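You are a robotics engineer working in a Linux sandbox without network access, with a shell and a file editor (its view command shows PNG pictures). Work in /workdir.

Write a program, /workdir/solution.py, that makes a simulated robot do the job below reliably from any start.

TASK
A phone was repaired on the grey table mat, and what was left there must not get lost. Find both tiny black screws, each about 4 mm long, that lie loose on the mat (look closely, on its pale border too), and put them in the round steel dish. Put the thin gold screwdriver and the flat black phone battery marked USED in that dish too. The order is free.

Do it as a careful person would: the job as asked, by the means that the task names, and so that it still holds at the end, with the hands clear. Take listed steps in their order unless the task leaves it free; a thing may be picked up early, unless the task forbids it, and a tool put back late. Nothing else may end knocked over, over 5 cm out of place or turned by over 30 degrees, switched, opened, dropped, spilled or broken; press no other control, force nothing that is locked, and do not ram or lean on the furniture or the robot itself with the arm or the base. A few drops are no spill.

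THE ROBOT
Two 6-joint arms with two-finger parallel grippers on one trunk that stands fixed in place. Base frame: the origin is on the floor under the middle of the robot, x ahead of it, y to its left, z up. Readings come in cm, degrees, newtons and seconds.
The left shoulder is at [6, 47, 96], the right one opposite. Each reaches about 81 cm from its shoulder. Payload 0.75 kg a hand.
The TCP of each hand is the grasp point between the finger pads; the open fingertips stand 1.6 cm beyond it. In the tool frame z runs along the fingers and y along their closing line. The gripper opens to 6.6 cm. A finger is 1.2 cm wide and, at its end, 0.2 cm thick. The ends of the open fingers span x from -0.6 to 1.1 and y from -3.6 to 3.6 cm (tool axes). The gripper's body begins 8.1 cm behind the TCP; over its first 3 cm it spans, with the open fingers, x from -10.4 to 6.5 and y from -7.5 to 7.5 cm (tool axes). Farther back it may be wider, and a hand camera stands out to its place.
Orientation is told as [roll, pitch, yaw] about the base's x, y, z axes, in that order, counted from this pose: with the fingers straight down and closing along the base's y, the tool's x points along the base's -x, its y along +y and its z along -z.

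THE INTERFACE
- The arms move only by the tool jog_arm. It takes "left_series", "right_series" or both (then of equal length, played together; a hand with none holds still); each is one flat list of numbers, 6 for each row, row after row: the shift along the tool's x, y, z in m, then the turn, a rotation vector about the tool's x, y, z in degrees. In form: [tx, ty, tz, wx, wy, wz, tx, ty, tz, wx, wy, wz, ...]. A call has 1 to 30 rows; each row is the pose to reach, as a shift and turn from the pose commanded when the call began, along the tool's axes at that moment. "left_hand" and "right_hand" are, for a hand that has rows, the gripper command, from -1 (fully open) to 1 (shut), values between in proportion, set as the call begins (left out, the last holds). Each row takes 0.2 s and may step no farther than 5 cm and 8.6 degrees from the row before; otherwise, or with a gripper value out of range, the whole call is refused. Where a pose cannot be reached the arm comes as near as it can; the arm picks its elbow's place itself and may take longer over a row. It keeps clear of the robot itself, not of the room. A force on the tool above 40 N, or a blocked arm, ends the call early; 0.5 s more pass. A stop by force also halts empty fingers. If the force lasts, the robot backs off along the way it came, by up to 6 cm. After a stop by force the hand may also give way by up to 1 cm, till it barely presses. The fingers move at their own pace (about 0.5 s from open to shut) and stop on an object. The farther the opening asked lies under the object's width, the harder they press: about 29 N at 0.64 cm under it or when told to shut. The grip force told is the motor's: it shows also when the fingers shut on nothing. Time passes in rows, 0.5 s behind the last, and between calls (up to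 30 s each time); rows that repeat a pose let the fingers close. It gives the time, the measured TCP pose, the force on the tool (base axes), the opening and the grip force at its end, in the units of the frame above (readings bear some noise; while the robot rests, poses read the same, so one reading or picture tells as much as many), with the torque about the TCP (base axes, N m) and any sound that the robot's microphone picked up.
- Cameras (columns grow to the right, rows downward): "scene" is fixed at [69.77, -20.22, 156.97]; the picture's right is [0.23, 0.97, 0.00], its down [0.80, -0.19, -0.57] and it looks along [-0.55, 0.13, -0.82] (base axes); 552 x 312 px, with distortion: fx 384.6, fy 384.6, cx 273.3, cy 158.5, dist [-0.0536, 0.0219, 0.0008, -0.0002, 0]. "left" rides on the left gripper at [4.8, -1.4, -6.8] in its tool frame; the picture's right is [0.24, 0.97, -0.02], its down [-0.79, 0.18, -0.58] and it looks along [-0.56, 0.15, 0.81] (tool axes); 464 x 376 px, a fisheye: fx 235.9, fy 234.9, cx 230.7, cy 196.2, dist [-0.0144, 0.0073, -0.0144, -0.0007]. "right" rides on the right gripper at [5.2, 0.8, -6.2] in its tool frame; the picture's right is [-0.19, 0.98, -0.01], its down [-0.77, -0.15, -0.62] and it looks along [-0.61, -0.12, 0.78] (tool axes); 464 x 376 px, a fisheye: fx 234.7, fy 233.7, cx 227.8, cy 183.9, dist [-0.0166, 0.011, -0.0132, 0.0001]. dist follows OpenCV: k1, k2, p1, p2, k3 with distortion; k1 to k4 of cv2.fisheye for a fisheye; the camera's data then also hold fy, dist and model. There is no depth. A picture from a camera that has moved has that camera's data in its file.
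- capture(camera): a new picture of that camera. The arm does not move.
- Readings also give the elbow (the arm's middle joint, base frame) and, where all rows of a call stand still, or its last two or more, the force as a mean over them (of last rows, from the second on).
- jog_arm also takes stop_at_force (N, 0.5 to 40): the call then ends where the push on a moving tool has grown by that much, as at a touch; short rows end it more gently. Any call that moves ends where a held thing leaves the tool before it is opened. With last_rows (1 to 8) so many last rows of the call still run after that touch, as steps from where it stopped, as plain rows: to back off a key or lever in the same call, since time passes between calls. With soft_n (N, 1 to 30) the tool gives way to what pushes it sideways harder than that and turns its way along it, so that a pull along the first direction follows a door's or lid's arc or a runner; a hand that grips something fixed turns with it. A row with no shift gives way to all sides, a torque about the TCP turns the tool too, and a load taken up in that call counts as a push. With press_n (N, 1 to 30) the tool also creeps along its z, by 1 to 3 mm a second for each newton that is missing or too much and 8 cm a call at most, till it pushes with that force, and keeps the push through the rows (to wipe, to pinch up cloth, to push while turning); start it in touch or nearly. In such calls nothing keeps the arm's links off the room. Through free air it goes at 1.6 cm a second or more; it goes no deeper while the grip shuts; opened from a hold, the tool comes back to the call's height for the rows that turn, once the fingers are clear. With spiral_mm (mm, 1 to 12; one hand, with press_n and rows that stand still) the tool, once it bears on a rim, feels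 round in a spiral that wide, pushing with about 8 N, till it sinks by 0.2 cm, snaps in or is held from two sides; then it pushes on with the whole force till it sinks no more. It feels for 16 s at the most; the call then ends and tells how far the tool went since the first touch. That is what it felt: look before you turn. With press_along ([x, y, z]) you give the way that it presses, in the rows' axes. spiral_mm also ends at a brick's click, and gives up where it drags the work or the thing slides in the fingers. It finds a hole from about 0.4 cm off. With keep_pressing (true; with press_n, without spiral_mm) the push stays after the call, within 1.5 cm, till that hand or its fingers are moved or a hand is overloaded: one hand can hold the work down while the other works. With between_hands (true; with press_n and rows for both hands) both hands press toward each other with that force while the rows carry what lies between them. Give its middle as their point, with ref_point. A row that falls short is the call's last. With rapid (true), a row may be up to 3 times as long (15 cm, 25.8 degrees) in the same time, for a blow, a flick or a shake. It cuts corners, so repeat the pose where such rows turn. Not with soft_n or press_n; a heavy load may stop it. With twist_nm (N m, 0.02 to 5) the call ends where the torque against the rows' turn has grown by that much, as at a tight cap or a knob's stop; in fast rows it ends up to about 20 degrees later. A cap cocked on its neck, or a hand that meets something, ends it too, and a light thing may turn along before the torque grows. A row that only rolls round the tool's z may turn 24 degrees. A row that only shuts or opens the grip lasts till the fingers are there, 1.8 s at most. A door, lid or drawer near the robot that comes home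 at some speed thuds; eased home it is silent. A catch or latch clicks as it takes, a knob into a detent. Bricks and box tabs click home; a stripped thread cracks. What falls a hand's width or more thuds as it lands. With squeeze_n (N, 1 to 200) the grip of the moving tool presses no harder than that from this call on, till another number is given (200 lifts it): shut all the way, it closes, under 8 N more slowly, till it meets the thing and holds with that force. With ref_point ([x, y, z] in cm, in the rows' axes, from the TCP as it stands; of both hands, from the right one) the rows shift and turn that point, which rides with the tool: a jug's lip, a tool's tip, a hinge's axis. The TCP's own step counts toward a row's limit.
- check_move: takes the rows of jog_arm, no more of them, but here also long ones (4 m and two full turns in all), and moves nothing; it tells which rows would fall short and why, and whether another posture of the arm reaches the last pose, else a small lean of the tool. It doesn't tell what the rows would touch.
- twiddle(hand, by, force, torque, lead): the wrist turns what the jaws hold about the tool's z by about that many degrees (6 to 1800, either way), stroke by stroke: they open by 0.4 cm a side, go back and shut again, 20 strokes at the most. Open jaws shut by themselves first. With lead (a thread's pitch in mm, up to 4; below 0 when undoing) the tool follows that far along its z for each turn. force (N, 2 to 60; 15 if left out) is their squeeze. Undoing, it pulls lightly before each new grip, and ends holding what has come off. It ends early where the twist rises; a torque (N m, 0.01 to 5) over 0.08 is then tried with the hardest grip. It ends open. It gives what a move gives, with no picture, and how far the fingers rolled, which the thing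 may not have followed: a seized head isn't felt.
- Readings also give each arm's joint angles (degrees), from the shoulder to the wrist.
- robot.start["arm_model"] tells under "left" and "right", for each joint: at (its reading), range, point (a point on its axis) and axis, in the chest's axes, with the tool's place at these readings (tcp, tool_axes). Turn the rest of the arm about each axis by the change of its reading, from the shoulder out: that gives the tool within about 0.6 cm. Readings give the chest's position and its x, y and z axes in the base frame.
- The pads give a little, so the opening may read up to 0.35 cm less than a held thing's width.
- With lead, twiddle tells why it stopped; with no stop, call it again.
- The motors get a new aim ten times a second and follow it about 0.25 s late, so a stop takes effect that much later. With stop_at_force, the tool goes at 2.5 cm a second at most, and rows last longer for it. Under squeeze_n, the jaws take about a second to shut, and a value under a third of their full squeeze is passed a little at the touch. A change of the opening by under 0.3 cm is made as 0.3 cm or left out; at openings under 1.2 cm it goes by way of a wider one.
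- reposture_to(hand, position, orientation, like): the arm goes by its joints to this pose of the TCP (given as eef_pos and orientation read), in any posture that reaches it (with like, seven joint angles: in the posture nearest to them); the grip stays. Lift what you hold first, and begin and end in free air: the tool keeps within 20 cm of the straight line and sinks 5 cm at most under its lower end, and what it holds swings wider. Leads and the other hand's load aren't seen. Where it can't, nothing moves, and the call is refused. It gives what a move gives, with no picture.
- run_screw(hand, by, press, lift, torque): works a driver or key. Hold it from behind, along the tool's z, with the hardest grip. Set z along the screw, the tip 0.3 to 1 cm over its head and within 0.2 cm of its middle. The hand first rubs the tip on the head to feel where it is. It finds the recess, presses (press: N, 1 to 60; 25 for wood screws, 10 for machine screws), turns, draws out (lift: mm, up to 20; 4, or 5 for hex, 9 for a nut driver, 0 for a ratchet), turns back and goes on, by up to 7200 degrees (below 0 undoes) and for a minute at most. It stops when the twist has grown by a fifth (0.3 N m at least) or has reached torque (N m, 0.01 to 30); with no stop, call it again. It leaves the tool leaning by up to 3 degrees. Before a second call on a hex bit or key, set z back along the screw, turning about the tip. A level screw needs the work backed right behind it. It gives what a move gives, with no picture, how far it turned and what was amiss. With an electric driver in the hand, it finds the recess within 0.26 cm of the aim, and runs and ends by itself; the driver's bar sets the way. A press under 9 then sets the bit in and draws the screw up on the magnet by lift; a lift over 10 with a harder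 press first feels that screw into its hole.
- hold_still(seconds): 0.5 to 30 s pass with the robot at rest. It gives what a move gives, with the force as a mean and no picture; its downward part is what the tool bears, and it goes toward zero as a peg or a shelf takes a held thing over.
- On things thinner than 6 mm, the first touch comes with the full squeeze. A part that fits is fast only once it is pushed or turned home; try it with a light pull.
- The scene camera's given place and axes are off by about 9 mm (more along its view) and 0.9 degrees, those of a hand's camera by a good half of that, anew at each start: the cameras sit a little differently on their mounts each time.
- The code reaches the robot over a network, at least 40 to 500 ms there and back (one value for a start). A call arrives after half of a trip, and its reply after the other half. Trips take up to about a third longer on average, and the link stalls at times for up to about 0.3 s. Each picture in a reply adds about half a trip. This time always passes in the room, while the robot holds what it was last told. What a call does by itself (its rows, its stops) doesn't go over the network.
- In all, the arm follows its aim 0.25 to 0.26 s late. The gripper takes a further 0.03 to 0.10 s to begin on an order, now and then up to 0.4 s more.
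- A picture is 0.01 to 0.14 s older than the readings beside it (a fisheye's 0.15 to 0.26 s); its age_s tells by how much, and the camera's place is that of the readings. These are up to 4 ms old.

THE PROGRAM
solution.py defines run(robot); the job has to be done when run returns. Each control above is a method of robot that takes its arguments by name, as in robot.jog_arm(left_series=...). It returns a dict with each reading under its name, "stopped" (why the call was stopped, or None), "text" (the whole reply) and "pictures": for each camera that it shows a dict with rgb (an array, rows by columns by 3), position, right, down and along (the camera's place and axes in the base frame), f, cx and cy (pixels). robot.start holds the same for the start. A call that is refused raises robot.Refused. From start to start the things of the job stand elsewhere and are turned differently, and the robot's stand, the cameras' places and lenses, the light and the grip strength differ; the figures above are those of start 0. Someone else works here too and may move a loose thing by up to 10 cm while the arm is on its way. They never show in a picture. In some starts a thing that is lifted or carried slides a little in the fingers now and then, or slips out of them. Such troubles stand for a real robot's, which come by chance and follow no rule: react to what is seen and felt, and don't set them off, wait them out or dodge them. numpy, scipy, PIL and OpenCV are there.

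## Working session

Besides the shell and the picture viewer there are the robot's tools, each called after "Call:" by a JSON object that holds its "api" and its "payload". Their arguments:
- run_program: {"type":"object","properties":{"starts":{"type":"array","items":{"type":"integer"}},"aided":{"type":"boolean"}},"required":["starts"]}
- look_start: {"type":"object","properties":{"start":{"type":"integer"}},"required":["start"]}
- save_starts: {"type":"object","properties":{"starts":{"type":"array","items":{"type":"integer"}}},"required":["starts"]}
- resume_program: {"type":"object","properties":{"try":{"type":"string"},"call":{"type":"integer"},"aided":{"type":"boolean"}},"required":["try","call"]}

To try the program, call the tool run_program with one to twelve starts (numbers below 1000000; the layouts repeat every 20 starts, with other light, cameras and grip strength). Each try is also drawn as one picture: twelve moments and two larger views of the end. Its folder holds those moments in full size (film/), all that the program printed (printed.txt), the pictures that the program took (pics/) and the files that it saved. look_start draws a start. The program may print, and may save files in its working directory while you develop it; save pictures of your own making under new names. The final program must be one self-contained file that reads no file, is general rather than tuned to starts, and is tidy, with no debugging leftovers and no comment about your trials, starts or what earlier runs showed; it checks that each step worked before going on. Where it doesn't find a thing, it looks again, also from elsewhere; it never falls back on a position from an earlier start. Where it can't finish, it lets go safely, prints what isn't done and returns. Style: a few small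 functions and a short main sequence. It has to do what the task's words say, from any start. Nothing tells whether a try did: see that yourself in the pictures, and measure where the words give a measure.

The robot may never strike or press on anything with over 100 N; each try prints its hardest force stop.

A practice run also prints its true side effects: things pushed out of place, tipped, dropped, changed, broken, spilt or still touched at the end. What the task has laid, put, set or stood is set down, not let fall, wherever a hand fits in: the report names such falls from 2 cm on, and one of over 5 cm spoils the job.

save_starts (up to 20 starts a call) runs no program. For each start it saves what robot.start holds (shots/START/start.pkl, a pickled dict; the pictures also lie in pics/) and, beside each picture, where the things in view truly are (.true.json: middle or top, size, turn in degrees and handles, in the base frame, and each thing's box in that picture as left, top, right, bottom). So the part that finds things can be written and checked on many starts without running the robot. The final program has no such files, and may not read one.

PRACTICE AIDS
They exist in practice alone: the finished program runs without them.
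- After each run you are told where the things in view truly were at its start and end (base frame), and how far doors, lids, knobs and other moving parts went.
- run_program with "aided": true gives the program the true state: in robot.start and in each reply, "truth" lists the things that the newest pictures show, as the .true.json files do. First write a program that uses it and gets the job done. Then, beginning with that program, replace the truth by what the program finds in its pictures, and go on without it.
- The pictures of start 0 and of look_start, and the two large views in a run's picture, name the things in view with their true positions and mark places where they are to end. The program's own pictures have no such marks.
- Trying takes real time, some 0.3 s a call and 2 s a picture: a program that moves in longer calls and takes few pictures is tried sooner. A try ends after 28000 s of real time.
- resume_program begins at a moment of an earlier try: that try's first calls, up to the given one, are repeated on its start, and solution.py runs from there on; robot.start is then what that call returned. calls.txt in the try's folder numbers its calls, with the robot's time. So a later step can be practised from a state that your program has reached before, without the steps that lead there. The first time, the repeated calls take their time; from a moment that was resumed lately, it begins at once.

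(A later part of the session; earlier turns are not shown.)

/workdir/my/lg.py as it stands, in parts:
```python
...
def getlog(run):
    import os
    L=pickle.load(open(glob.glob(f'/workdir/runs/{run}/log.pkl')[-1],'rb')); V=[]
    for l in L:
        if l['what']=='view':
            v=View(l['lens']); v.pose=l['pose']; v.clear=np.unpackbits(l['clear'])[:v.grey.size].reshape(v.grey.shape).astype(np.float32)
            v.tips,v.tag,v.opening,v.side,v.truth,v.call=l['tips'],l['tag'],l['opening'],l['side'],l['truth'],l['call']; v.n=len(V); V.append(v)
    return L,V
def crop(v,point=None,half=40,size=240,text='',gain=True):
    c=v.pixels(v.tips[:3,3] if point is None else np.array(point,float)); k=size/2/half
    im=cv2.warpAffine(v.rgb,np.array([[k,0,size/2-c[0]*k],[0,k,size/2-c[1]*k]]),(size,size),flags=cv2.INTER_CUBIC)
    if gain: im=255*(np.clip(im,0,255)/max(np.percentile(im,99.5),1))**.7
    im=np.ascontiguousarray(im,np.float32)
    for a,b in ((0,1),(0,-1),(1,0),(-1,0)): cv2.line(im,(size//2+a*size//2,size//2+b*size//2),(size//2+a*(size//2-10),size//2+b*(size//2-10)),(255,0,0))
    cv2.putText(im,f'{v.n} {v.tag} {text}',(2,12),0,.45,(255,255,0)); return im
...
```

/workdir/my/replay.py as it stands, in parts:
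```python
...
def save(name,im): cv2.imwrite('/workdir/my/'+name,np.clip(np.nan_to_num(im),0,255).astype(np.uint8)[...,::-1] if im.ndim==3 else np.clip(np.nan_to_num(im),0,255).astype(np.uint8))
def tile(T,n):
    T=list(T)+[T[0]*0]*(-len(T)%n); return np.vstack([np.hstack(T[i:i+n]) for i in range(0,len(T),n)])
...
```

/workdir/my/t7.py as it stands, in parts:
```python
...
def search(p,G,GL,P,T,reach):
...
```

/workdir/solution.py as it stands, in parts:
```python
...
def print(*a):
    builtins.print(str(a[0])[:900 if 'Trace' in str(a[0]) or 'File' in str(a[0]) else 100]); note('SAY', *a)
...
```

Call:
{"api": "run_program", "payload": {"starts": [2,3,6,9,12,15,16,17], "aided": true}}

```text
start 2: the program ran to its end; ended at 1465 s after 1063 calls; force stops 0; side effects: none; picture: runs/034_start2/film.png
truly, at the start (base frame, cm): steel parts dish middle [44.9, -9.3, 79.3], turned 141.0 degrees; precision screwdriver middle [38.5, 12.8, 77.4], turned -57.0 degrees; used phone battery middle [34.2, -24.6, 77.2], turned 88.0 degrees; screwdriver swivel cap middle [33.9, 9.9, 77.4], turned to -0.0 degrees (shut 0.0, open 360.0); table mat middle [49.4, 1.5, 76.9], turned -95.0 degrees; red glasses middle [49.7, 22.5, 78.9], turned -64.0 degrees; red glasses left arm middle [50.1, 22.2, 77.6], turned to -0.0 degrees (shut 0.0, open 84.0); red glasses right arm middle [50.0, 23.1, 77.5], turned to -0.0 degrees (shut 0.0, open 84.0); black glasses middle [56.8, 20.3, 78.9], turned -51.0 degrees; black glasses left arm middle [57.4, 20.2, 77.6], turned to -0.0 degrees (shut 0.0, open 84.0); black glasses right arm middle [57.0, 21.0, 77.5], turned to -0.0 degrees (shut 0.0, open 84.0); green phone middle [60.7, -2.6, 77.5], turned 173.0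 degrees
truly, at the end (base frame, cm): steel parts dish middle [44.9, -9.3, 79.3], turned 141.0 degrees; precision screwdriver middle [38.5, 12.8, 77.4], turned -57.0 degrees; used phone battery middle [34.2, -24.6, 77.2], turned 88.0 degrees; red glasses middle [49.7, 22.5, 78.9], turned -64.0 degrees; red glasses right arm middle [50.0, 23.1, 77.5], turned to -0.0 degrees (shut 0.0, open 84.0); red glasses left arm middle [50.1, 22.2, 77.6], turned to -0.0 degrees (shut 0.0, open 84.0)
truly, parts that move: screwdriver swivel cap turns from 0 (shut) to 360 (open) degrees: -0 at the start, -0 to -0 on the way, 0 at the end; red glasses left arm turns from 0 (shut) to 84 (open) degrees: -0 at the start, -0 to -0 on the way, -0 at the end; red glasses right arm turns from 0 (shut) to 84 (open) degrees: -0 at the start, -0 to -0 on the way, -0 at the end; black glasses left arm turns from 0 (shut) to 84 (open) degrees: -0 at the start, -0 to -0 on the way, -0 at the end; black glasses right arm turns from 0 (shut) to 84 (open) degrees: -0 at the start, -0 to -0 on the way, -0 at the end

start 3: the program ran to its end; ended at 2018 s after 1748 calls; force stops 0; side effects: none; picture: runs/034_start3/film.png
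truly, at the start (base frame, cm): steel parts dish middle [38.4, 3.4, 78.8], turned 93.0 degrees; precision screwdriver middle [30.5, 21.4, 77.0], turned 10.0 degrees; used phone battery middle [43.8, -10.5, 76.8], turned -6.0 degrees; table mat middle [41.0, 12.4, 76.5], turned -89.0 degrees; green phone middle [52.7, 9.5, 77.1], turned 179.0 degrees; red glasses middle [39.2, 33.4, 78.4], turned -58.0 degrees; red glasses left arm middle [39.6, 33.2, 77.2], turned to -0.0 degrees (shut 0.0, open 84.0); black glasses middle [46.5, 31.9, 78.5], turned -45.0 degrees; red glasses right arm middle [39.3, 34.0, 77.1], turned to -0.0 degrees (shut 0.0, open 84.0); black glasses left arm middle [47.1, 32.0, 77.2], turned to -0.0 degrees (shut 0.0, open 84.0); black glasses right arm middle [46.6, 32.7, 77.1], turned to -0.0 degrees (shut 0.0, open 84.0)
truly, at the end (base frame, cm): steel parts dish middle [38.5, 3.4, 78.8], turned 92.0 degrees; precision screwdriver middle [30.6, 21.5, 77.0], turned 10.0 degrees; used phone battery middle [43.8, -10.5, 76.8], turned -6.0 degrees; red glasses middle [39.2, 33.4, 78.4], turned -58.0 degrees; red glasses right arm middle [39.4, 34.0, 77.1], turned to -0.0 degrees (shut 0.0, open 84.0); red glasses left arm middle [39.7, 33.2, 77.2], turned to -0.0 degrees (shut 0.0, open 84.0); black glasses middle [46.6, 32.0, 78.5], turned -45.0 degrees; black glasses right arm middle [46.7, 32.7, 77.1], turned to -0.0 degrees (shut 0.0, open 84.0); black glasses left arm middle [47.2, 32.0, 77.2], turned to -0.0 degrees (shut 0.0, open 84.0); glasses case lid middle [63.5, 51.5, 79.7], turned to -0.0 degrees (shut 0.0, open 95.0); glasses case middle [63.6, 51.5, 77.4], turned -89.0 degrees; screwdriver swivel cap middle [31.5, 16.1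, 77.0], turned to -0.0 degrees (shut 0.0, open 360.0)
truly, parts that move: red glasses left arm turns from 0 (shut) to 84 (open) degrees: -0 at the start, -0 to -0 on the way, -0 at the end; red glasses right arm turns from 0 (shut) to 84 (open) degrees: -0 at the start, -0 to -0 on the way, -0 at the end; black glasses left arm turns from 0 (shut) to 84 (open) degrees: -0 at the start, -0 to -0 on the way, -0 at the end; black glasses right arm turns from 0 (shut) to 84 (open) degrees: -0 at the start, -0 to -0 on the way, -0 at the end; glasses case lid turns from 0 (shut) to 95 (open) degrees: -0 at the start, -0 to -0 on the way, -0 at the end; screwdriver swivel cap turns from 0 (shut) to 360 (open) degrees: -0 at the start, -0 to -0 on the way, -0 at the end; phone volume rocker turns from 0 (shut) to 3 (open) degrees: -0 at the start, -0 to -0 on the way, -0 at the end; phone power button slides from 0 (shut) to 1 (open) mm: -0 at the start, -0 to -0 on the way, -0 at the end

start 6: the program ran to its end; ended at 1508 s after 1147 calls; force stops 0; side effects: none; picture: runs/034_start6/film.png
truly, at the start (base frame, cm): steel parts dish middle [44.6, 9.3, 79.1], turned -87.0 degrees; precision screwdriver middle [36.9, 20.2, 77.5], turned -145.0 degrees; used phone battery middle [36.6, -15.6, 77.2], turned 97.0 degrees; red glasses middle [46.1, 30.1, 78.9], turned -53.0 degrees; table mat middle [49.9, 9.5, 77.0], turned -83.0 degrees; red glasses left arm middle [46.6, 30.0, 77.7], turned to -0.0 degrees (shut 0.0, open 84.0); red glasses right arm middle [46.3, 30.8, 77.5], turned to -0.0 degrees (shut 0.0, open 84.0); black glasses middle [53.5, 29.4, 79.0], turned -39.0 degrees; black glasses left arm middle [54.1, 29.5, 77.7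], turned to -0.0 degrees (shut 0.0, open 84.0); black glasses right arm middle [53.6, 30.2, 77.5], turned to -0.0 degrees (shut 0.0, open 84.0); green phone middle [61.8, 7.6, 77.6], turned -176.0 degrees
truly, at the end (base frame, cm): steel parts dish middle [44.6, 9.2, 79.1], turned -87.0 degrees; precision screwdriver middle [36.9, 20.1, 77.5], turned -145.0 degrees; used phone battery middle [41.3, -8.6, 77.2], turned 97.0 degrees; red glasses middle [46.1, 30.1, 78.9], turned -52.0 degrees; red glasses right arm middle [46.2, 30.7, 77.5], turned to -0.0 degrees (shut 0.0, open 84.0); red glasses left arm middle [46.6, 29.9, 77.7], turned to -0.0 degrees (shut 0.0, open 84.0); black glasses middle [53.5, 29.3, 79.0], turned -39.0 degrees; black glasses right arm middle [53.6, 30.1, 77.5], turned to -0.0 degrees (shut 0.0, open 84.0); black glasses left arm middle [54.1, 29.4, 77.7], turned to -0.0 degrees (shut 0.0, open 84.0)
truly, parts that move: red glasses left arm turns from 0 (shut) to 84 (open) degrees: -0 at the start, -0 to -0 on the way, -0 at the end; red glasses right arm turns from 0 (shut) to 84 (open) degrees: -0 at the start, -0 to -0 on the way, -0 at the end; black glasses left arm turns from 0 (shut) to 84 (open) degrees: -0 at the start, -0 to -0 on the way, -0 at the end; black glasses right arm turns from 0 (shut) to 84 (open) degrees: -0 at the start, -0 to -0 on the way, -0 at the end; glasses case lid turns from 0 (shut) to 95 (open) degrees: -0 at the start, -0 to -0 on the way, -0 at the end; screwdriver swivel cap turns from 0 (shut) to 360 (open) degrees: -0 at the start, -0 to -0 on the way, -0 at the end; phone volume rocker turns from 0 (shut) to 3 (open) degrees: -0 at the start, -0 to -0 on the way, 0 at the end; phone power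 button slides from 0 (shut) to 1 (open) mm: -0 at the start, -0 to -0 on the way, -0 at the end

start 9: the program ran to its end; ended at 1275 s after 1072 calls; force stops 0; side effects: none; picture: runs/034_start9/film.png
truly, at the start (base frame, cm): steel parts dish middle [38.8, 2.0, 78.7], turned 94.0 degrees; precision screwdriver middle [35.7, 15.1, 77.0], turned -65.0 degrees; used phone battery middle [32.8, -18.6, 76.8], turned 137.0 degrees; screwdriver swivel cap middle [30.7, 12.9, 77.0], turned to -0.0 degrees (shut 0.0, open 360.0); table mat middle [44.9, 7.4, 76.5], turned -85.0 degrees; red glasses middle [41.7, 28.2, 78.5], turned -54.0 degrees; red glasses left arm middle [42.1, 28.0, 77.2], turned to -0.0 degrees (shut 0.0, open 84.0); green phone middle [56.7, 5.3, 77.1], turned -177.0 degrees; red glasses right arm middle [41.8, 28.8, 77.0], turned to -0.0 degrees (shut 0.0, open 84.0); black glasses middle [49.1, 27.3, 78.4], turned -41.0 degrees; black glasses left arm middle [49.6, 27.3, 77.2], turned to -0.0 degrees (shut 0.0, open 84.0); black glasses right arm middle [49.1, 28.0, 77.0], turned to -0.0 degrees (shut 0.0, open 84.0); yellow sim card middle [68.7, 12.5, 76.4], turned -96.0 degrees; black pry stick middle [70.1, -4.6, 76.7], turned -81.0 degrees
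truly, at the end (base frame, cm): steel parts dish middle [38.8, 2.0, 78.7], turned 94.0 degrees; precision screwdriver middle [35.7, 15.2, 77.0], turned -65.0 degrees; used phone battery middle [32.8, -18.6, 76.8], turned 137.0 degrees; red glasses middle [41.7, 28.2, 78.5], turned -54.0 degrees; red glasses right arm middle [41.8, 28.8, 77.0], turned to -0.0 degrees (shut 0.0, open 84.0); red glasses left arm middle [42.2, 28.0, 77.2], turned to -0.0 degrees (shut 0.0, open 84.0); black glasses middle [49.1, 27.3, 78.4], turned -41.0 degrees; black glasses right arm middle [49.1, 28.0, 77.0], turned to -0.0 degrees (shut 0.0, open 84.0); black glasses left arm middle [49.6, 27.3, 77.2], turned to -0.0 degrees (shut 0.0, open 84.0); glasses case lid middle [64.8, 47.9, 79.7], turned to -0.0 degrees (shut 0.0, open 95.0); glasses case middle [64.9, 47.9, 77.3], turned -85.0 degrees
truly, parts that move: screwdriver swivel cap turns from 0 (shut) to 360 (open) degrees: -0 at the start, -0 to -0 on the way, 0 at the end; red glasses left arm turns from 0 (shut) to 84 (open) degrees: -0 at the start, -0 to -0 on the way, -0 at the end; red glasses right arm turns from 0 (shut) to 84 (open) degrees: -0 at the start, -0 to -0 on the way, -0 at the end; black glasses left arm turns from 0 (shut) to 84 (open) degrees: -0 at the start, -0 to -0 on the way, -0 at the end; black glasses right arm turns from 0 (shut) to 84 (open) degrees: -0 at the start, -0 to -0 on the way, -0 at the end; glasses case lid turns from 0 (shut) to 95 (open) degrees: -0 at the start, -0 to -0 on the way, -0 at the end; phone volume rocker turns from 0 (shut) to 3 (open) degrees: 0 at the start, 0 to 0 on the way, 0 at the end

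start 12: the program ran to its end; ended at 1157 s after 1002 calls; force stops 0; side effects: none; picture: runs/034_start12/film.png
truly, at the start (base frame, cm): steel parts dish middle [57.2, -49.9, 78.6], turned 59.0 degrees; precision screwdriver middle [62.6, -37.3, 76.9], turned 102.0 degrees; used phone battery middle [51.2, -64.0, 76.7], turned 154.0 degrees; table mat middle [63.9, -52.9, 76.4], turned -132.0 degrees
truly, at the end (base frame, cm): steel parts dish middle [57.2, -49.9, 78.6], turned 59.0 degrees; precision screwdriver middle [62.6, -37.3, 76.9], turned 102.0 degrees; used phone battery middle [51.2, -64.0, 76.7], turned 154.0 degrees; table mat middle [64.0, -52.9, 76.4], turned -132.0 degrees
truly, parts that move: red glasses left arm turns from 0 (shut) to 84 (open) degrees: -0 at the start, -0 to -0 on the way, -0 at the end; red glasses right arm turns from 0 (shut) to 84 (open) degrees: -0 at the start, -0 to -0 on the way, -0 at the end; black glasses left arm turns from 0 (shut) to 84 (open) degrees: -0 at the start, -0 to -0 on the way, -0 at the end; black glasses right arm turns from 0 (shut) to 84 (open) degrees: -0 at the start, -0 to -0 on the way, -0 at the end; screwdriver swivel cap turns from 0 (shut) to 360 (open) degrees: -0 at the start, -0 to -0 on the way, -0 at the end; phone volume rocker turns from 0 (shut) to 3 (open) degrees: -0 at the start, -0 to -0 on the way, 0 at the end

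start 15: the program ran to its end; ended at 1648 s after 1402 calls; force stops 0; side effects: none; picture: runs/034_start15/film.png
truly, at the start (base frame, cm): steel parts dish middle [50.8, -59.1, 78.6], turned -86.0 degrees; precision screwdriver middle [64.5, -44.2, 76.7], turned -136.0 degrees; used phone battery middle [40.9, -72.2, 76.5], turned -125.0 degrees; table mat middle [63.1, -60.1, 76.2], turned -139.0 degrees
truly, at the end (base frame, cm): steel parts dish middle [50.9, -59.2, 78.6], turned -86.0 degrees; precision screwdriver middle [64.6, -44.3, 76.7], turned -136.0 degrees; used phone battery middle [48.7, -77.8, 76.5], turned -125.0 degrees
truly, parts that move: red glasses right arm turns from 0 (shut) to 84 (open) degrees: -0 at the start, -0 to -0 on the way, -0 at the end; black glasses left arm turns from 0 (shut) to 84 (open) degrees: -0 at the start, -0 to -0 on the way, -0 at the end; black glasses right arm turns from 0 (shut) to 84 (open) degrees: -0 at the start, -0 to -0 on the way, -0 at the end; red glasses left arm turns from 0 (shut) to 84 (open) degrees: -0 at the start, -0 to -0 on the way, -0 at the end; screwdriver swivel cap turns from 0 (shut) to 360 (open) degrees: -0 at the start, -0 to -0 on the way, -0 at the end; phone volume rocker turns from 0 (shut) to 3 (open) degrees: 0 at the start, 0 to 0 on the way, 0 at the end; phone power button slides from 0 (shut) to 1 (open) mm: -0 at the start, -0 to -0 on the way, -0 at the end

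start 16: the program ran to its end; ended at 1166 s after 1007 calls; force stops 0; side effects: none; picture: runs/034_start16/film.png
truly, at the start (base frame, cm): steel parts dish middle [50.1, 54.9, 78.9], turned 53.0 degrees; precision screwdriver middle [40.7, 63.8, 77.0], turned 175.0 degrees; used phone battery middle [64.8, 51.7, 76.8], turned -31.0 degrees; table mat middle [56.1, 65.8, 76.5], turned -46.0 degrees; red glasses middle [40.4, 79.8, 78.5], turned -15.0 degrees; red glasses left arm middle [40.9, 79.9, 77.2], turned to -0.0 degrees (shut 0.0, open 84.0); red glasses right arm middle [40.1, 80.3, 77.1], turned to -0.0 degrees (shut 0.0, open 84.0)
truly, at the end (base frame, cm): tiny screw middle [58.2, 45.9, 76.8], turned 110.0 degrees; steel parts dish middle [50.1, 54.8, 78.9], turned 53.0 degrees; precision screwdriver middle [40.7, 63.7, 77.0], turned 175.0 degrees; used phone battery middle [64.8, 51.6, 76.8], turned -31.0 degrees; table mat middle [56.2, 65.6, 76.5], turned -45.0 degrees
truly, parts that move: red glasses left arm turns from 0 (shut) to 84 (open) degrees: -0 at the start, -0 to -0 on the way, -0 at the end; red glasses right arm turns from 0 (shut) to 84 (open) degrees: -0 at the start, -0 to -0 on the way, -0 at the end; black glasses right arm turns from 0 (shut) to 84 (open) degrees: -0 at the start, -0 to -0 on the way, -0 at the end; black glasses left arm turns from 0 (shut) to 84 (open) degrees: -0 at the start, -0 to -0 on the way, -0 at the end; glasses case lid turns from 0 (shut) to 95 (open) degrees: -0 at the start, -0 to -0 on the way, -0 at the end; screwdriver swivel cap turns from 0 (shut) to 360 (open) degrees: 0 at the start, 0 to 0 on the way, 0 at the end; phone volume rocker turns from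 0 (shut) to 3 (open) degrees: -0 at the start, -0 to -0 on the way, 0 at the end; phone power button slides from 0 (shut) to 1 (open) mm: -0 at the start, -0 to -0 on the way, -0 at the end

start 17: the program ran to its end; ended at 1275 s after 1013 calls; force stops 0; side effects: none; picture: runs/034_start17/film.png
truly, at the start (base frame, cm): steel parts dish middle [41.9, -2.9, 78.8], turned -117.0 degrees; precision screwdriver middle [35.1, 16.8, 77.2], turned 64.0 degrees; used phone battery middle [43.1, -19.2, 76.9], turned 10.0 degrees; screwdriver swivel cap middle [40.0, 14.4, 77.2], turned to 0.0 degrees (shut 0.0, open 360.0); table mat middle [48.1, 7.4, 76.7], turned -85.0 degrees; red glasses middle [44.9, 28.2, 78.6], turned -54.0 degrees; red glasses left arm middle [45.4, 28.0, 77.4], turned to -0.0 degrees (shut 0.0, open 84.0); red glasses right arm middle [45.0, 28.8, 77.2], turned to -0.0 degrees (shut 0.0, open 84.0); black glasses middle [52.3, 27.2, 78.6], turned -41.0 degrees; black glasses left arm middle [52.9, 27.3, 77.3], turned to -0.0 degrees (shut 0.0, open 84.0); black glasses right arm middle [52.4, 27.9, 77.2], turned to -0.0 degrees (shut 0.0, open 84.0); green phone middle [59.9, 5.2, 77.3], turned -177.0 degrees
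truly, at the end (base frame, cm): steel parts dish middle [41.9, -2.8, 78.8], turned -117.0 degrees; precision screwdriver middle [35.1, 16.8, 77.2], turned 64.0 degrees; used phone battery middle [43.1, -19.1, 76.9], turned 10.0 degrees; red glasses middle [44.9, 28.2, 78.6], turned -54.0 degrees; red glasses right arm middle [45.1, 28.8, 77.2], turned to -0.0 degrees (shut 0.0, open 84.0); red glasses left arm middle [45.4, 28.0, 77.4], turned to -0.0 degrees (shut 0.0, open 84.0); black glasses middle [52.3, 27.2, 78.6], turned -41.0 degrees; black glasses right arm middle [52.4, 28.0, 77.2], turned to -0.0 degrees (shut 0.0, open 84.0); black glasses left arm middle [52.9, 27.3, 77.3], turned to -0.0 degrees (shut 0.0, open 84.0); glasses case lid middle [68.0, 47.9, 79.8], turned to -0.0 degrees (shut 0.0, open 95.0)
truly, parts that move: screwdriver swivel cap turns from 0 (shut) to 360 (open) degrees: 0 at the start, 0 to 0 on the way, 0 at the end; red glasses left arm turns from 0 (shut) to 84 (open) degrees: -0 at the start, -0 to -0 on the way, -0 at the end; red glasses right arm turns from 0 (shut) to 84 (open) degrees: -0 at the start, -0 to -0 on the way, -0 at the end; black glasses left arm turns from 0 (shut) to 84 (open) degrees: -0 at the start, -0 to -0 on the way, -0 at the end; black glasses right arm turns from 0 (shut) to 84 (open) degrees: -0 at the start, -0 to -0 on the way, -0 at the end; glasses case lid turns from 0 (shut) to 95 (open) degrees: -0 at the start, -0 to -0 on the way, -0 at the end
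```

```bash
cd /workdir && cp my/final_ctx5a.py solution.py && cat > my/t64.py <<'E'
import glob,sys,numpy as np,collections
for f in sorted(glob.glob(f'/workdir/runs/{sys.argv[1]}*/trace.txt')):
    out='';k=0
    for l in open(f):
        if l.startswith('SOUND'): out+=' THUD'
        if l.startswith('STOP'): out+=' (slip)' if 'left the tool' in l else ' (stop)'
        if l.startswith('AIM'): k+=1
        if l.startswith('TROUBLE'): out+=' ['+l[12:40].strip()+']'; k=0
        if l.startswith('VAR'):
            a=l.split(); out+=('\n  ' if a[1]=='0' else ' ')+'%d'%round(100*float(a[-3]))+'*'*(k-1); k=0
    print(f.split('/')[3],out)
E
python3 my/t64.py 034
```

```text
034_start12 
  17 21 23 21 21 19 21 15 19 17 23 19 23* 17
  21 17 23 17 21 17 19 23 17 21 21 17 21 19
034_start15 
  20 17 20 24 17 31* 31 31 31 31 31 27 31 17
  20 20 17 20 17 17 17***** [fingers keep missing the scr] [fingers keep missing the scr] [fingers keep missing the scr] [fingers keep missing the scr] [fingers keep missing the scr] [fingers keep missing the scr] [fingers keep missing the scr]
034_start16 
  17 21 15 18 17 20 18 19* 20 17 20 20 17 20
  17 20** [screw stayed on the mat] [screw stayed on the mat] [screw stayed on the mat] [screw stayed on the mat] [screw stayed on the mat] [screw stayed on the mat] [screw stayed on the mat] [screw stayed on the mat] [screw stayed on the mat] [screw stayed on the mat] [screw stayed on the mat] 31
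034_start17 
  16 20 20 20 20 16 31 31 31 16* 16 8 8 8
  23 16 20 20 20 16 20 20 16 20 16 20 31 31
034_start2 
  17 20 17 20 20 20 20 17 20 17 17 20 17 20
  20 17 20 17 20 17 22 17 20 20 20 17 20** 20
034_start3 
  15 (slip) [right hand has lost what it] 0 0 0* 2 0 2 0 0** 0**** 0* 0* 0*** 2
  19***** 21 21 17*** 19 19*** 21** [fingers keep missing the scr] [fingers keep missing the scr] [fingers keep missing the scr] [fingers keep missing the scr] [fingers keep missing the scr] [fingers keep missing the scr] [fingers keep missing the scr]
034_start6 
  16 20 20 20 20 20 16 20 20*** [fingers keep missing the scr] 16*** 20 16* 20*
  16 20 31 31 31* 31 31 12 0 0 0 0 0 0
034_start9 
  16 16 16 16 16* 16 20 20 20 20 20 20 20 20
  16 16 16 16 20 16 31 31 31 0 31 0**** 31 16
```

```bash
cd /workdir && grep -v "^    call" runs/034_start16/trace.txt | grep -B16 -A8 -m2 TROUBLE | cut -c1-120; grep -B22 -m1 TROUBLE runs/034_start16/trace.txt | cut -c1-130; echo; grep -B36 -m1 TROUBLE runs/034_start15/trace.txt | cut -c1-130
```

```text
  view50 call577 left m62 corr [ 0.02 -0.06 -0.03] ff True
speck 2 0.162 9.69 [-15.21 -27.76]
AIM screw [ 0.25 -0.02  0.   -0.41 -0.19 -0.23]
AIM screw [ 0.29  0.01  0.03 -0.51 -0.29 -0.23]
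AIM screw [ 0.1   0.07  0.03 -0.7  -1.   -0.15]
HELD screw 0.2
VAR 1 C 1 0 0.2 0 0
  view51 call633 left m62 corr [-0.07  0.07 -0.07] ff True
speck 1 0.128 11.32 [-15.25 -27.69]
  view52 call636 left m57 corr [ 0.04 -0.08  0.01] ff True
speck 2 0.22 15.81 [-15.22 -27.78]
AIM screw [ 0.32 -0.    0.01  0.16 -0.25 -0.51]
AIM screw [ 0.25  0.02 -0.01  0.31 -0.55 -0.22]
AIM screw [ 0.19  0.05  0.03  0.33 -0.86 -0.13]
  view53 call667 left m94 corr [-0.01 -0.01  0.  ] ff True
speck 1 0.308 18.81 [-15.11 -27.62]
TROUBLE the screw stayed on the mat
  view54 call675 left m65 corr [ 0.01 -0.01 -0.07] ff True
speck 1 0.284 20.48 [-15.11 -27.62]
  view55 call678 left m61 corr [ 0.03 -0.02 -0.04] ff True
speck 2 0.281 20.9 [-15.07 -27.6 ]
AIM screw [ 0.11 -0.07  0.05 -0.3  -0.31 -0.28]
  view56 call693 left m91 corr [-0.01 -0.01 -0.01] ff True
speck 1 0.299 15.79 [-15.22 -27.68]
TROUBLE the screw stayed on the mat
  view57 call701 left m55 corr [ 0.02 -0.03 -0.  ] ff True
speck 1 0.247 18.68 [-15.25 -27.69]
  view58 call704 left m50 corr [ 0.03 -0.01 -0.04] ff True
speck 2 0.283 18.04 [-15.2  -27.68]
AIM screw [ 0.09 -0.04  0.05 -0.11 -0.46  0.09]
  view59 call719 left m68 corr [ 0.   -0.05 -0.03] ff True
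speck 1 0.322 16.76 [-15.34 -27.74]
TROUBLE the screw stayed on the mat
    call649 t760 l n1 [-15.29 -27.62   0.06] tilt 11 lag [ 0.18 -0.02 -0.79  0.03 -0.03 -0.4 ] el 55 fz 4.5 F 6 op 1.61 
    call650 t761 l n1 [-15.29 -27.62   0.06] tilt 11 lag [ 0.18  0.09 -0.77  0.03 -0.16 -0.4 ] el 55 fz 6.0 F 11 op 1.61 
    call651 t762 l n1 [-15.29 -27.62   0.06] tilt 11 lag [ 0.18  0.2  -0.75  0.03 -0.29 -0.4 ] el 55 fz 7.3 F 12 op 1.6 
    call652 t762 l n1 [-15.28 -27.63   0.05] tilt 11 lag [ 0.18  0.27 -0.68  0.03 -0.44 -0.4 ] el 55 fz 9.1 F 14 op 1.6 
    call653 t763 l n1 [-15.28 -27.63   0.05] tilt 11 lag [ 0.16 -0.94 -0.68  0.19  0.1  -0.33] el 55 fz 0.9 F 1 op 1.6 
AIM screw [ 0.25  0.02 -0.01  0.31 -0.55 -0.22]
    call654 t765 l n5 [-15.38 -27.44   1.16] tilt 10 lag [ 0.07 -2.56 -0.78  0.39  0.43 -0.45] el 55 fz -7.3 F 18 op 1.6 
    call655 t766 l n4 [-15.48 -27.32   1.51] tilt 10 lag [ 0.1  -2.44 -0.94  0.27  0.18 -0.36] el 55 fz -5.4 F 22 op 1.6 
    call656 t768 l n5 [-15.24 -27.64   0.31] tilt 11 lag [ 0.19 -0.05 -0.73  0.11  0.01 -0.4 ] el 55 fz 3.7 F 4 op 1.6 
    call657 t768 l n1 [-15.26 -27.68   0.18] tilt 11 lag [ 0.15 -0.14 -0.59  0.12 -0.05 -0.45] el 55 fz 4.2 F 5 op 1.6 
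    call658 t769 l n1 [-15.27 -27.61   0.12] tilt 11 lag [ 0.18  0.06 -0.86  0.11  0.02 -0.42] el 56 fz 5.3 F 5 op 1.6 
    call659 t770 l n1 [-15.24 -27.64   0.03] tilt 11 lag [ 0.19 -0.01 -0.66  0.11 -0.11 -0.41] el 55 fz 6.7 F 7 op 1.61 
    call660 t771 l n1 [-15.23 -27.65   0.03] tilt 11 lag [ 0.19  0.08 -0.59  0.11 -0.27 -0.41] el 55 fz 7.2 F 8 op 1.61 
    call661 t771 l n1 [-15.22 -27.66   0.02] tilt 11 lag [ 0.19  0.23 -0.69  0.11 -0.22 -0.41] el 56 fz 8.6 F 9 op 1.61 
    call662 t772 l n1 [-15.22 -27.66   0.02] tilt 11 lag [ 0.17 -0.96 -0.68  0.16  0.11 -0.2 ] el 56 fz 2.9 F 18 op 1.6 
AIM screw [ 0.19  0.05  0.03  0.33 -0.86 -0.13]
    call663 t773 l n2 [-15.1  -27.54   0.04] tilt 11 lag [ 0.34 -0.96 -0.62  0.15 -0.05 -0.13] el 55 fz 2.1 F 17 op 0.61 G
    call664 t774 l n2 [-14.97 -27.51   0.17] tilt 11 lag [ 0.42 -0.77 -0.76  0.27  0.1  -0.21] el 56 fz 3.2 F 10 op 0.0 G
    call665 t776 l n5 [-15.11 -27.28   1.27] tilt 10 lag [ 0.12 -2.66 -0.69  0.25  0.2  -0.23] el 56 fz -7.3 F 13 op 0.0 
    call666 t777 l n5 [-14.92 -27.53   2.6 ] tilt 11 lag [ 0.1  -2.42 -1.32  0.34  0.4  -0.28] el 55 fz -7.3 F 8 op 0.0 
  view53 call667 left m94 corr [-0.01 -0.01  0.  ] ff True
speck 1 0.308 18.81 [-15.11 -27.62]
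TROUBLE the screw stayed on the mat

    call870 t1024 r n1 [-16.41 -16.09   0.31] tilt 2 lag [ 1.29  0.27  0.83 -0.74 -0.6   2.55] el 117 fz 5.2 F 6 op 1.56 
    call871 t1025 r n1 [-16.42 -16.03   0.15] tilt 2 lag [ 1.22  0.23  0.8  -0.79 -0.43  2.53] el 117 fz 6.0 F 6 op 1.56 
    call872 t1026 r n1 [-16.43 -16.02   0.07] tilt 2 lag [ 1.2   0.29  0.8  -0.8  -0.49  2.52] el 117 fz 6.4 F 7 op 1.56 
    call873 t1026 r n1 [-16.41 -16.02   0.06] tilt 2 lag [ 1.21  0.45  0.84 -0.79 -0.68  2.52] el 117 fz 8.9 F 9 op 1.56 
    call874 t1027 r n1 [-16.41 -16.02   0.05] tilt 2 lag [ 1.21  0.61  0.85 -0.78 -0.86  2.51] el 117 fz 11.1 F 12 op 1.56 
    call875 t1028 r n1 [-16.39 -16.05   0.06] tilt 2 lag [ 0.92 -0.51  0.6  -1.33 -0.51  2.72] el 117 fz 2.9 F 10 op 1.53 
AIM screw [-0.01 -0.29 -0.06 -1.98  0.03 -1.66]
    call876 t1030 r n5 [-16.37 -16.25   1.49] tilt 2 lag [ 1.23 -1.88  0.75 -1.1  -0.16  2.84] el 117 fz -9.7 F 14 op 1.56 
    call877 t1031 r n5 [-16.3  -16.14   0.39] tilt 2 lag [ 1.44  0.16  0.93 -0.9  -0.5   2.81] el 117 fz 6.1 F 6 op 1.56 
    call878 t1032 r n1 [-16.33 -16.14   0.25] tilt 2 lag [ 1.41  0.05  1.   -0.94 -0.51  2.77] el 117 fz 5.7 F 6 op 1.56 
    call879 t1033 r n1 [-16.35 -16.1    0.12] tilt 2 lag [ 1.34  0.03  1.01 -0.96 -0.5   2.72] el 117 fz 5.7 F 6 op 1.56 
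    call880 t1034 r n1 [-16.29 -16.09   0.04] tilt 1 lag [ 1.33  0.08  1.04 -0.83 -0.47  2.62] el 117 fz 6.7 F 7 op 1.56 
    call881 t1034 r n1 [-16.29 -16.09   0.03] tilt 1 lag [ 1.34  0.29  0.97 -0.86 -0.51  2.65] el 117 fz 10.5 F 11 op 1.56 
    call882 t1035 r n1 [-16.28 -16.08   0.02] tilt 1 lag [ 1.35  0.44  1.01 -0.85 -0.7   2.65] el 117 fz 13.6 F 14 op 1.56 
    call883 t1036 r n1 [-16.26 -16.13   0.04] tilt 1 lag [ 0.7  -0.58  0.7  -0.72 -0.63  1.86] el 117 fz 0.3 F 9 op 1.56 
AIM screw [-0.07 -0.44 -0.04 -1.47  0.11 -1.66]
    call884 t1038 r n5 [-16.22 -16.54   1.51] tilt 2 lag [ 1.33 -1.77  0.64 -0.83 -0.19  2.68] el 117 fz -9.7 F 13 op 1.56 
    call885 t1039 r n5 [-16.26 -16.19   0.53] tilt 1 lag [ 1.42  0.35  0.91 -0.65 -0.52  2.96] el 117 fz 6.2 F 7 op 1.56 
    call886 t1040 r n1 [-16.3  -16.16   0.32] tilt 1 lag [ 1.35  0.2   1.05 -0.61 -0.6   2.85] el 117 fz 5.9 F 6 op 1.56 
    call887 t1041 r n1 [-16.27 -16.11   0.28] tilt 1 lag [ 1.32  0.36  0.99 -0.67 -0.5   2.88] el 117 fz 5.7 F 6 op 1.56 
    call888 t1042 r n1 [-16.3  -16.14   0.09] tilt 1 lag [ 1.33  0.26  0.98 -0.66 -0.49  2.9 ] el 117 fz 5.4 F 6 op 1.56 
    call889 t1043 r n1 [-16.27 -16.11   0.04] tilt 1 lag [ 1.34  0.4   0.92 -0.72 -0.37  2.96] el 117 fz 8.7 F 10 op 1.56 
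    call890 t1044 r n1 [-16.27 -16.11   0.04] tilt 1 lag [ 1.34  0.58  0.93 -0.71 -0.57  2.95] el 117 fz 9.2 F 10 op 1.56 
    call891 t1044 r n1 [-16.25 -16.11   0.04] tilt 1 lag [ 1.35  0.75  0.97 -0.7  -0.77  2.94] el 117 fz 11.2 F 11 op 1.56 
    call892 t1045 r n1 [-16.26 -16.14   0.04] tilt 1 lag [ 0.66 -0.51  0.61 -0.76 -0.45  1.97] el 117 fz 0.8 F 8 op 1.53 
AIM screw [-0.07 -0.45 -0.04 -1.39 -0.07 -2.17]
    call893 t1047 r n5 [-16.26 -16.45   1.36] tilt 1 lag [ 1.17 -1.96  0.64 -0.85  0.06  2.47] el 117 fz -9.3 F 10 op 1.56 
    call894 t1048 r n4 [-16.31 -16.54   1.72] tilt 2 lag [ 1.27 -1.89  0.66 -0.9  -0.24  2.96] el 117 fz -9.1 F 12 op 1.56 
    call895 t1050 r n5 [-16.34 -16.3    1.24] tilt 2 lag [ 1.59  0.31  0.83 -0.88 -0.54  3.24] el 117 fz 6.6 F 7 op 1.56 
    call896 t1051 r n4 [-16.39 -16.14   0.47] tilt 1 lag [ 1.18  0.35  0.88 -0.49 -0.54  2.56] el 117 fz 6.3 F 7 op 1.56 
    call897 t1052 r n1 [-16.41 -16.16   0.32] tilt 1 lag [ 1.18  0.3   0.9  -0.47 -0.59  2.56] el 117 fz 5.4 F 5 op 1.56 
    call898 t1053 r n1 [-16.36 -16.15   0.18] tilt 1 lag [ 1.22  0.28  0.9  -0.51 -0.48  2.54] el 117 fz 6.1 F 6 op 1.56 
    call899 t1054 r n1 [-16.38 -16.14   0.07] tilt 1 lag [ 1.2   0.24  0.98 -0.49 -0.61  2.5 ] el 117 fz 6.9 F 7 op 1.56 
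    call900 t1054 r n1 [-16.36 -16.14   0.06] tilt 1 lag [ 1.21  0.39  1.02 -0.48 -0.81  2.49] el 117 fz 10.6 F 11 op 1.56 
    call901 t1055 r n1 [-16.34 -16.18   0.06] tilt 2 lag [ 0.95 -0.47  0.53 -1.44 -0.32  2.98] el 117 fz 2.5 F 8 op 1.53 
AIM screw [ 0.03 -0.43 -0.06 -1.68  0.15 -2.26]
TROUBLE the fingers keep missing the screw's middle
```

```bash
cd /workdir && grep -v "^    call" runs/034_start3/trace.txt | grep -B12 -A24 -m1 TROUBLE | cut -c1-120;  grep -B24 -m1 "TROUBLE the fingers keep" runs/034_start3/trace.txt | cut -c1-130
```

```text
sweep 44 3.96 [ -8.5 -24.9]
  view13 call34 right m98 corr [ 0.07 -0.01 -0.03] ff True
  view14 call36 right m91 corr [ 0.02  0.03 -0.03] ff True
again 6.08 [ -8.39 -24.89]
  view15 call41 right m125 corr [0.04 0.01 0.01] ff True
speck 1 0.217 7.45 [ -8.37 -24.8 ]
  view16 call44 right m102 corr [ 0.03 -0.01  0.02] ff True
speck 2 0.206 7.21 [ -8.34 -24.8 ]
AIM screw [ 0.01 -0.13 -0.01 -0.32 -0.32  0.04]
HELD screw 0.15
VAR 0 C 1 0 0.15 0 0
STOP jog_arm stopped in row 1 (right hand): the held thing left the tool; the commanded pose is now the measured one
TROUBLE the right hand has lost what it held
  view17 call75 right m55 corr [ 0.01 -0.01 -0.01] ff True
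speck 1 0.014 0.66 [ -8.44 -24.45]
  view18 call78 right m54 corr [0.07 0.   0.02] ff True
speck 2 0.015 0.69 [ -8.09 -24.17]
AIM screw [ 0.07 -0.04  0.01  0.12 -0.79 -0.31]
  view19 call93 right m151 corr [0.02 0.01 0.01] ff True
speck 1 0.011 0.51 [ -9.07 -24.94]
HELD screw 0.0
VAR 1 C 1 0 0.0 0 0
  view20 call111 right m114 corr [ 0.02 -0.05  0.01] ff True
speck 1 0.017 0.76 [ -8.59 -24.1 ]
  view21 call114 right m94 corr [ 0.02 -0.    0.03] ff True
speck 2 0.018 0.79 [ -8.17 -24.17]
AIM screw [ 0.07  0.12 -0.01 -0.47 -0.38  0.05]
  view22 call128 right m125 corr [-0.01 -0.02  0.01] ff True
speck 1 0.02 0.94 [ -9.15 -24.87]
HELD screw 0.0
VAR 2 C 1 0 0.0 0 0
  view23 call147 right m116 corr [ 0.   -0.01 -0.03] ff True
speck 1 0.018 0.86 [ -8.65 -24.16]
  view24 call150 right m89 corr [0.05 0.   0.02] ff True
speck 2 0.019 0.79 [ -8.44 -24.65]
AIM screw [ 0.25 -0.05 -0.    0.26 -0.42 -0.13]
AIM screw [-0.07  0.03 -0.    0.43 -1.31 -0.41]
    call1127 t1284 r n4 [ -7.37 -26.69   1.07] tilt 0 lag [ 0.26 -0.89 -2.01  0.54  0.01 -0.98] el 100 fz -7.4 F 8 op 1.6 
    call1128 t1285 r n4 [ -7.61 -26.7    1.5 ] tilt 0 lag [ 0.04 -0.8  -2.27  0.56  0.33 -1.05] el 100 fz -8.9 F 9 op 1.6 
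    call1129 t1287 r n4 [ -7.34 -26.67   1.73] tilt 0 lag [-0.12 -0.69 -1.76  0.55 -0.11 -0.98] el 100 fz -6.8 F 8 op 1.6 
    call1130 t1288 r n5 [ -7.17 -26.54   0.97] tilt 0 lag [-0.04  1.23 -2.24  0.5  -0.19 -0.99] el 99 fz 4.0 F 14 op 1.6 
    call1131 t1290 r n4 [ -7.07 -26.44   0.04] tilt 1 lag [ 0.25  1.09 -2.17  0.54  0.15 -1.03] el 99 fz 5.3 F 10 op 1.6 
    call1132 t1291 r n1 [ -7.05 -26.42   0.03] tilt 1 lag [ 0.32  1.16 -2.07  0.52  0.09 -0.81] el 99 fz 4.2 F 8 op 1.6 
    call1133 t1292 r n1 [ -7.04 -26.42  -0.08] tilt 1 lag [ 0.33  1.16 -2.05  0.53  0.07 -0.81] el 99 fz 4.1 F 9 op 1.6 
    call1134 t1292 r n1 [ -6.99 -26.31  -0.09] tilt 1 lag [ 0.28  1.28 -2.02  0.54  0.21 -0.88] el 99 fz 5.9 F 6 op 1.6 
    call1135 t1293 r n1 [ -6.98 -26.31  -0.14] tilt 1 lag [ 0.29  1.36 -1.99  0.54  0.11 -0.76] el 99 fz 6.5 F 7 op 1.6 
    call1136 t1294 r n1 [ -6.98 -26.3   -0.14] tilt 1 lag [ 0.28  1.49 -1.96  0.54 -0.07 -0.77] el 99 fz 8.7 F 9 op 1.6 
    call1137 t1295 r n1 [ -6.97 -26.33  -0.16] tilt 1 lag [ 0.32  1.7  -2.08  0.54 -0.05 -0.74] el 99 fz 12.2 F 13 op 1.6 
    call1138 t1296 r n1 [ -6.98 -26.34  -0.15] tilt 1 lag [ 0.04  0.45 -1.06  0.61  0.31 -0.93] el 100 fz 5.1 F 16 op 1.6 
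AIM screw [ 0.46 -0.05  0.15  0.1  -1.26 -0.14]
    call1139 t1297 r n5 [ -7.22 -26.55   1.14] tilt 1 lag [ 0.1  -0.99 -1.55  0.72  0.16 -1.19] el 100 fz -7.8 F 14 op 1.6 
    call1140 t1299 r n4 [ -7.35 -26.61   1.59] tilt 1 lag [-0.07 -0.86 -1.9   0.91  0.22 -1.51] el 100 fz -7.9 F 11 op 1.6 
    call1141 t1300 r n5 [ -7.31 -26.56   0.09] tilt 0 lag [-0.22  1.2  -2.31  0.81 -0.22 -1.2 ] el 100 fz 4.2 F 15 op 1.6 
    call1142 t1301 r n1 [ -7.28 -26.56  -0.14] tilt 0 lag [-0.22  1.13 -2.39  0.83 -0.06 -1.2 ] el 100 fz 4.9 F 14 op 1.6 
    call1143 t1302 r n1 [ -7.27 -26.55  -0.17] tilt 0 lag [-0.22  1.22 -2.33  0.83 -0.21 -1.2 ] el 100 fz 6.8 F 15 op 1.6 
    call1144 t1303 r n1 [ -7.26 -26.56  -0.17] tilt 0 lag [-0.2   1.37 -2.32  0.82 -0.37 -1.07] el 100 fz 8.2 F 16 op 1.62 
    call1145 t1304 r n1 [ -7.26 -26.56  -0.17] tilt 0 lag [-0.2   1.52 -2.3   0.82 -0.53 -1.07] el 100 fz 7.8 F 17 op 1.62 
    call1146 t1304 r n1 [ -7.25 -26.55  -0.18] tilt 0 lag [-0.2   1.63 -2.25  0.81 -0.7  -0.96] el 100 fz 13.3 F 21 op 1.62 
    call1147 t1305 r n1 [ -7.24 -26.54  -0.18] tilt 0 lag [-0.2   1.81 -2.29  0.81 -0.73 -0.86] el 100 fz 13.7 F 17 op 1.62 
    call1148 t1306 r n1 [ -7.26 -26.53  -0.17] tilt 1 lag [-0.1   0.62 -1.33  0.73  0.62 -1.05] el 100 fz 4.1 F 17 op 1.62 
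AIM screw [ 0.78  0.05  0.17  0.17 -0.86 -0.34]
TROUBLE the fingers keep missing the screw's middle
```

```bash
cd /workdir/my && cat > t65.py <<'E'
from lg import *
import re
L,V=getlog('034_start16')
save('a.png',tile([crop(V[i],[-15.2,-27.7,.1],half=30,size=200) for i in (48,50,52,53,55,56,58,59,62,65,84,87) if i<len(V)],6))
for run in ('034_start15','034_start3','034_start6','034_start2','024_start55','018_start52'):
    R=np.array([re.search(r'lag \[([^]]*)\]',l).group(1).split() for l in open(f'../runs/{run}/trace.txt') if ' r n' in l],float)
    print(run,len(R))
    for j in (0,2,5): print('  J',j,[float(R[i:i+100,j].mean().round(2)) for i in range(0,len(R),100)])
E
python3 t65.py; grep -A2 "^AIM" ../runs/034_start16/trace.txt | tail -60 | grep -v "^--" | sed 's/lag \[[^]]*\]//' | cut -c1-100 | grep "AIM\|G$" | tail -27
```

```text
034_start15 1305
  J 0 [0.19, 0.27, 0.26, 0.42, 0.54, 0.8, 0.93, 1.16, 1.41, 1.67, 1.94, 2.23, 2.44, 3.59]
  J 2 [0.04, 0.24, 0.39, 0.68, 0.91, 0.58, 0.64, 0.7, 0.7, 0.77, 0.81, 0.71, 0.75, 0.17]
  J 5 [0.42, 0.81, 0.89, 1.13, 1.51, 2.01, 2.25, 2.6, 3.03, 3.57, 4.13, 4.75, 5.15, 5.94]
034_start3 1653
  J 0 [-0.01, -0.01, 0.03, 0.11, 0.03, 0.06, 0.11, 0.08, 0.09, 0.04, -0.02, 0.04, -0.0, 0.02, -0.03, -0.08, 0.01]
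  J 2 [-0.18, -0.44, -0.76, -1.04, -1.17, -1.39, -1.52, -1.55, -1.58, -1.71, -1.95, -2.09, -2.22, -2.2, -2.19, -2.28, -2.23]
  J 5 [-0.02, -0.13, -0.26, -0.34, -0.57, -0.63, -0.72, -0.85, -0.84, -0.92, -1.03, -1.03, -1.15, -1.22, -1.32, -1.37, -1.31]
034_start6 574
  J 0 [0.08, 0.19, 0.25, 0.33, 0.34, 0.43]
  J 2 [-0.26, -0.36, -0.62, -0.74, -0.87, -0.86]
  J 5 [0.04, 0.01, -0.08, -0.12, -0.22, -0.29]
034_start2 981
  J 0 [0.09, 0.07, 0.13, 0.23, 0.24, 0.26, 0.34, 0.44, 0.45, 0.47]
  J 2 [-0.13, -0.22, -0.21, -0.12, -0.15, -0.25, -0.33, -0.34, -0.49, -0.67]
  J 5 [-0.07, -0.15, -0.24, -0.26, -0.27, -0.2, -0.24, -0.19, -0.26, -0.33]
024_start55 190
  J 0 [0.03, 0.09]
  J 2 [-0.18, 0.03]
  J 5 [-0.04, -0.03]
018_start52 215
  J 0 [-0.02, 0.03, 0.08]
  J 2 [-0.18, -0.07, -0.03]
  J 5 [-0.07, -0.05, -0.14]
AIM screw [ 0.13  0.09 -0.01  0.55 -0.21  0.13]
    call772 t894 l n2 [-15.21 -27.65   0.03] tilt 10  el 54 fz 2.1 F 17 op 0.8 G
    call773 t895 l n2 [-15.12 -27.61   0.07] tilt 10  el 54 fz 1.4 F 13 op 0.07 G
AIM screw [ 0.22  0.14 -0.   -0.09  0.44 -0.17]
AIM screw [ 0.09 -0.    0.05  0.26  0.04 -0.48]
    call809 t934 l n2 [-15.26 -27.53   0.04] tilt 10  el 54 fz 0.8 F 7 op 0.61 G
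    call810 t935 l n2 [-15.16 -27.62   0.29] tilt 10  el 54 fz 0.4 F 14 op 0.0 G
AIM screw [ 0.4  -0.02 -0.05  1.    0.45 -0.22]
AIM screw [ 0.32  0.04 -0.06  1.    0.15 -0.22]
AIM screw [ 0.13 -0.02 -0.02  1.11 -0.45 -0.23]
    call854 t984 l n2 [-15.42 -27.8    0.09] tilt 11  el 54 fz 0.0 F 7 op 0.8 G
    call855 t985 l n2 [-15.39 -27.79   0.14] tilt 11  el 54 fz -0.5 F 6 op 0.04 G
AIM screw [ 0.11 -0.11  0.01  0.66 -0.55 -0.1 ]
    call880 t1013 l n2 [-15.61 -27.92   0.06] tilt 11  el 53 fz -0.4 F 13 op 0.79 G
    call881 t1019 l n2 [-15.58 -27.9    0.11] tilt 10  el 53 fz -0.4 F 17 op 0.04 G
AIM screw [ 0.19 -0.04 -0.01  1.34 -0.07 -0.28]
    call907 t1048 l n2 [-15.76 -27.96   0.06] tilt 10  el 53 fz 2.9 F 21 op 0.79 G
    call908 t1049 l n2 [-15.7  -27.93   0.06] tilt 10  el 53 fz 3.0 F 19 op 0.11 G
AIM screw [ 0.09  0.05  0.02  1.1  -0.14 -0.62]
    call932 t1076 l n2 [-15.64 -28.03   0.05] tilt 10  el 53 fz 2.8 F 22 op 0.63 G
    call933 t1077 l n2 [-15.71 -28.06   0.18] tilt 10  el 53 fz -0.5 F 13 op 0.0 G
AIM screw [ 0.13 -0.04 -0.07  1.23 -0.29 -0.25]
    call955 t1102 l n2 [-15.73 -28.17   0.13] tilt 10  el 52 fz -0.5 F 7 op 0.6 G
    call956 t1103 l n2 [-15.7  -28.16   0.17] tilt 10  el 52 fz 0.7 F 7 op 0.0 G
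AIM screw [-0.08 -0.02  0.07  1.5  -0.63 -0.59]
    call982 t1131 l n2 [-15.61 -28.45   0.03] tilt 11  el 51 fz 2.8 F 24 op 0.8 G
    call983 t1132 l n2 [-15.57 -28.45   0.05] tilt 11  el 51 fz 1.0 F 6 op 0.25 G
```

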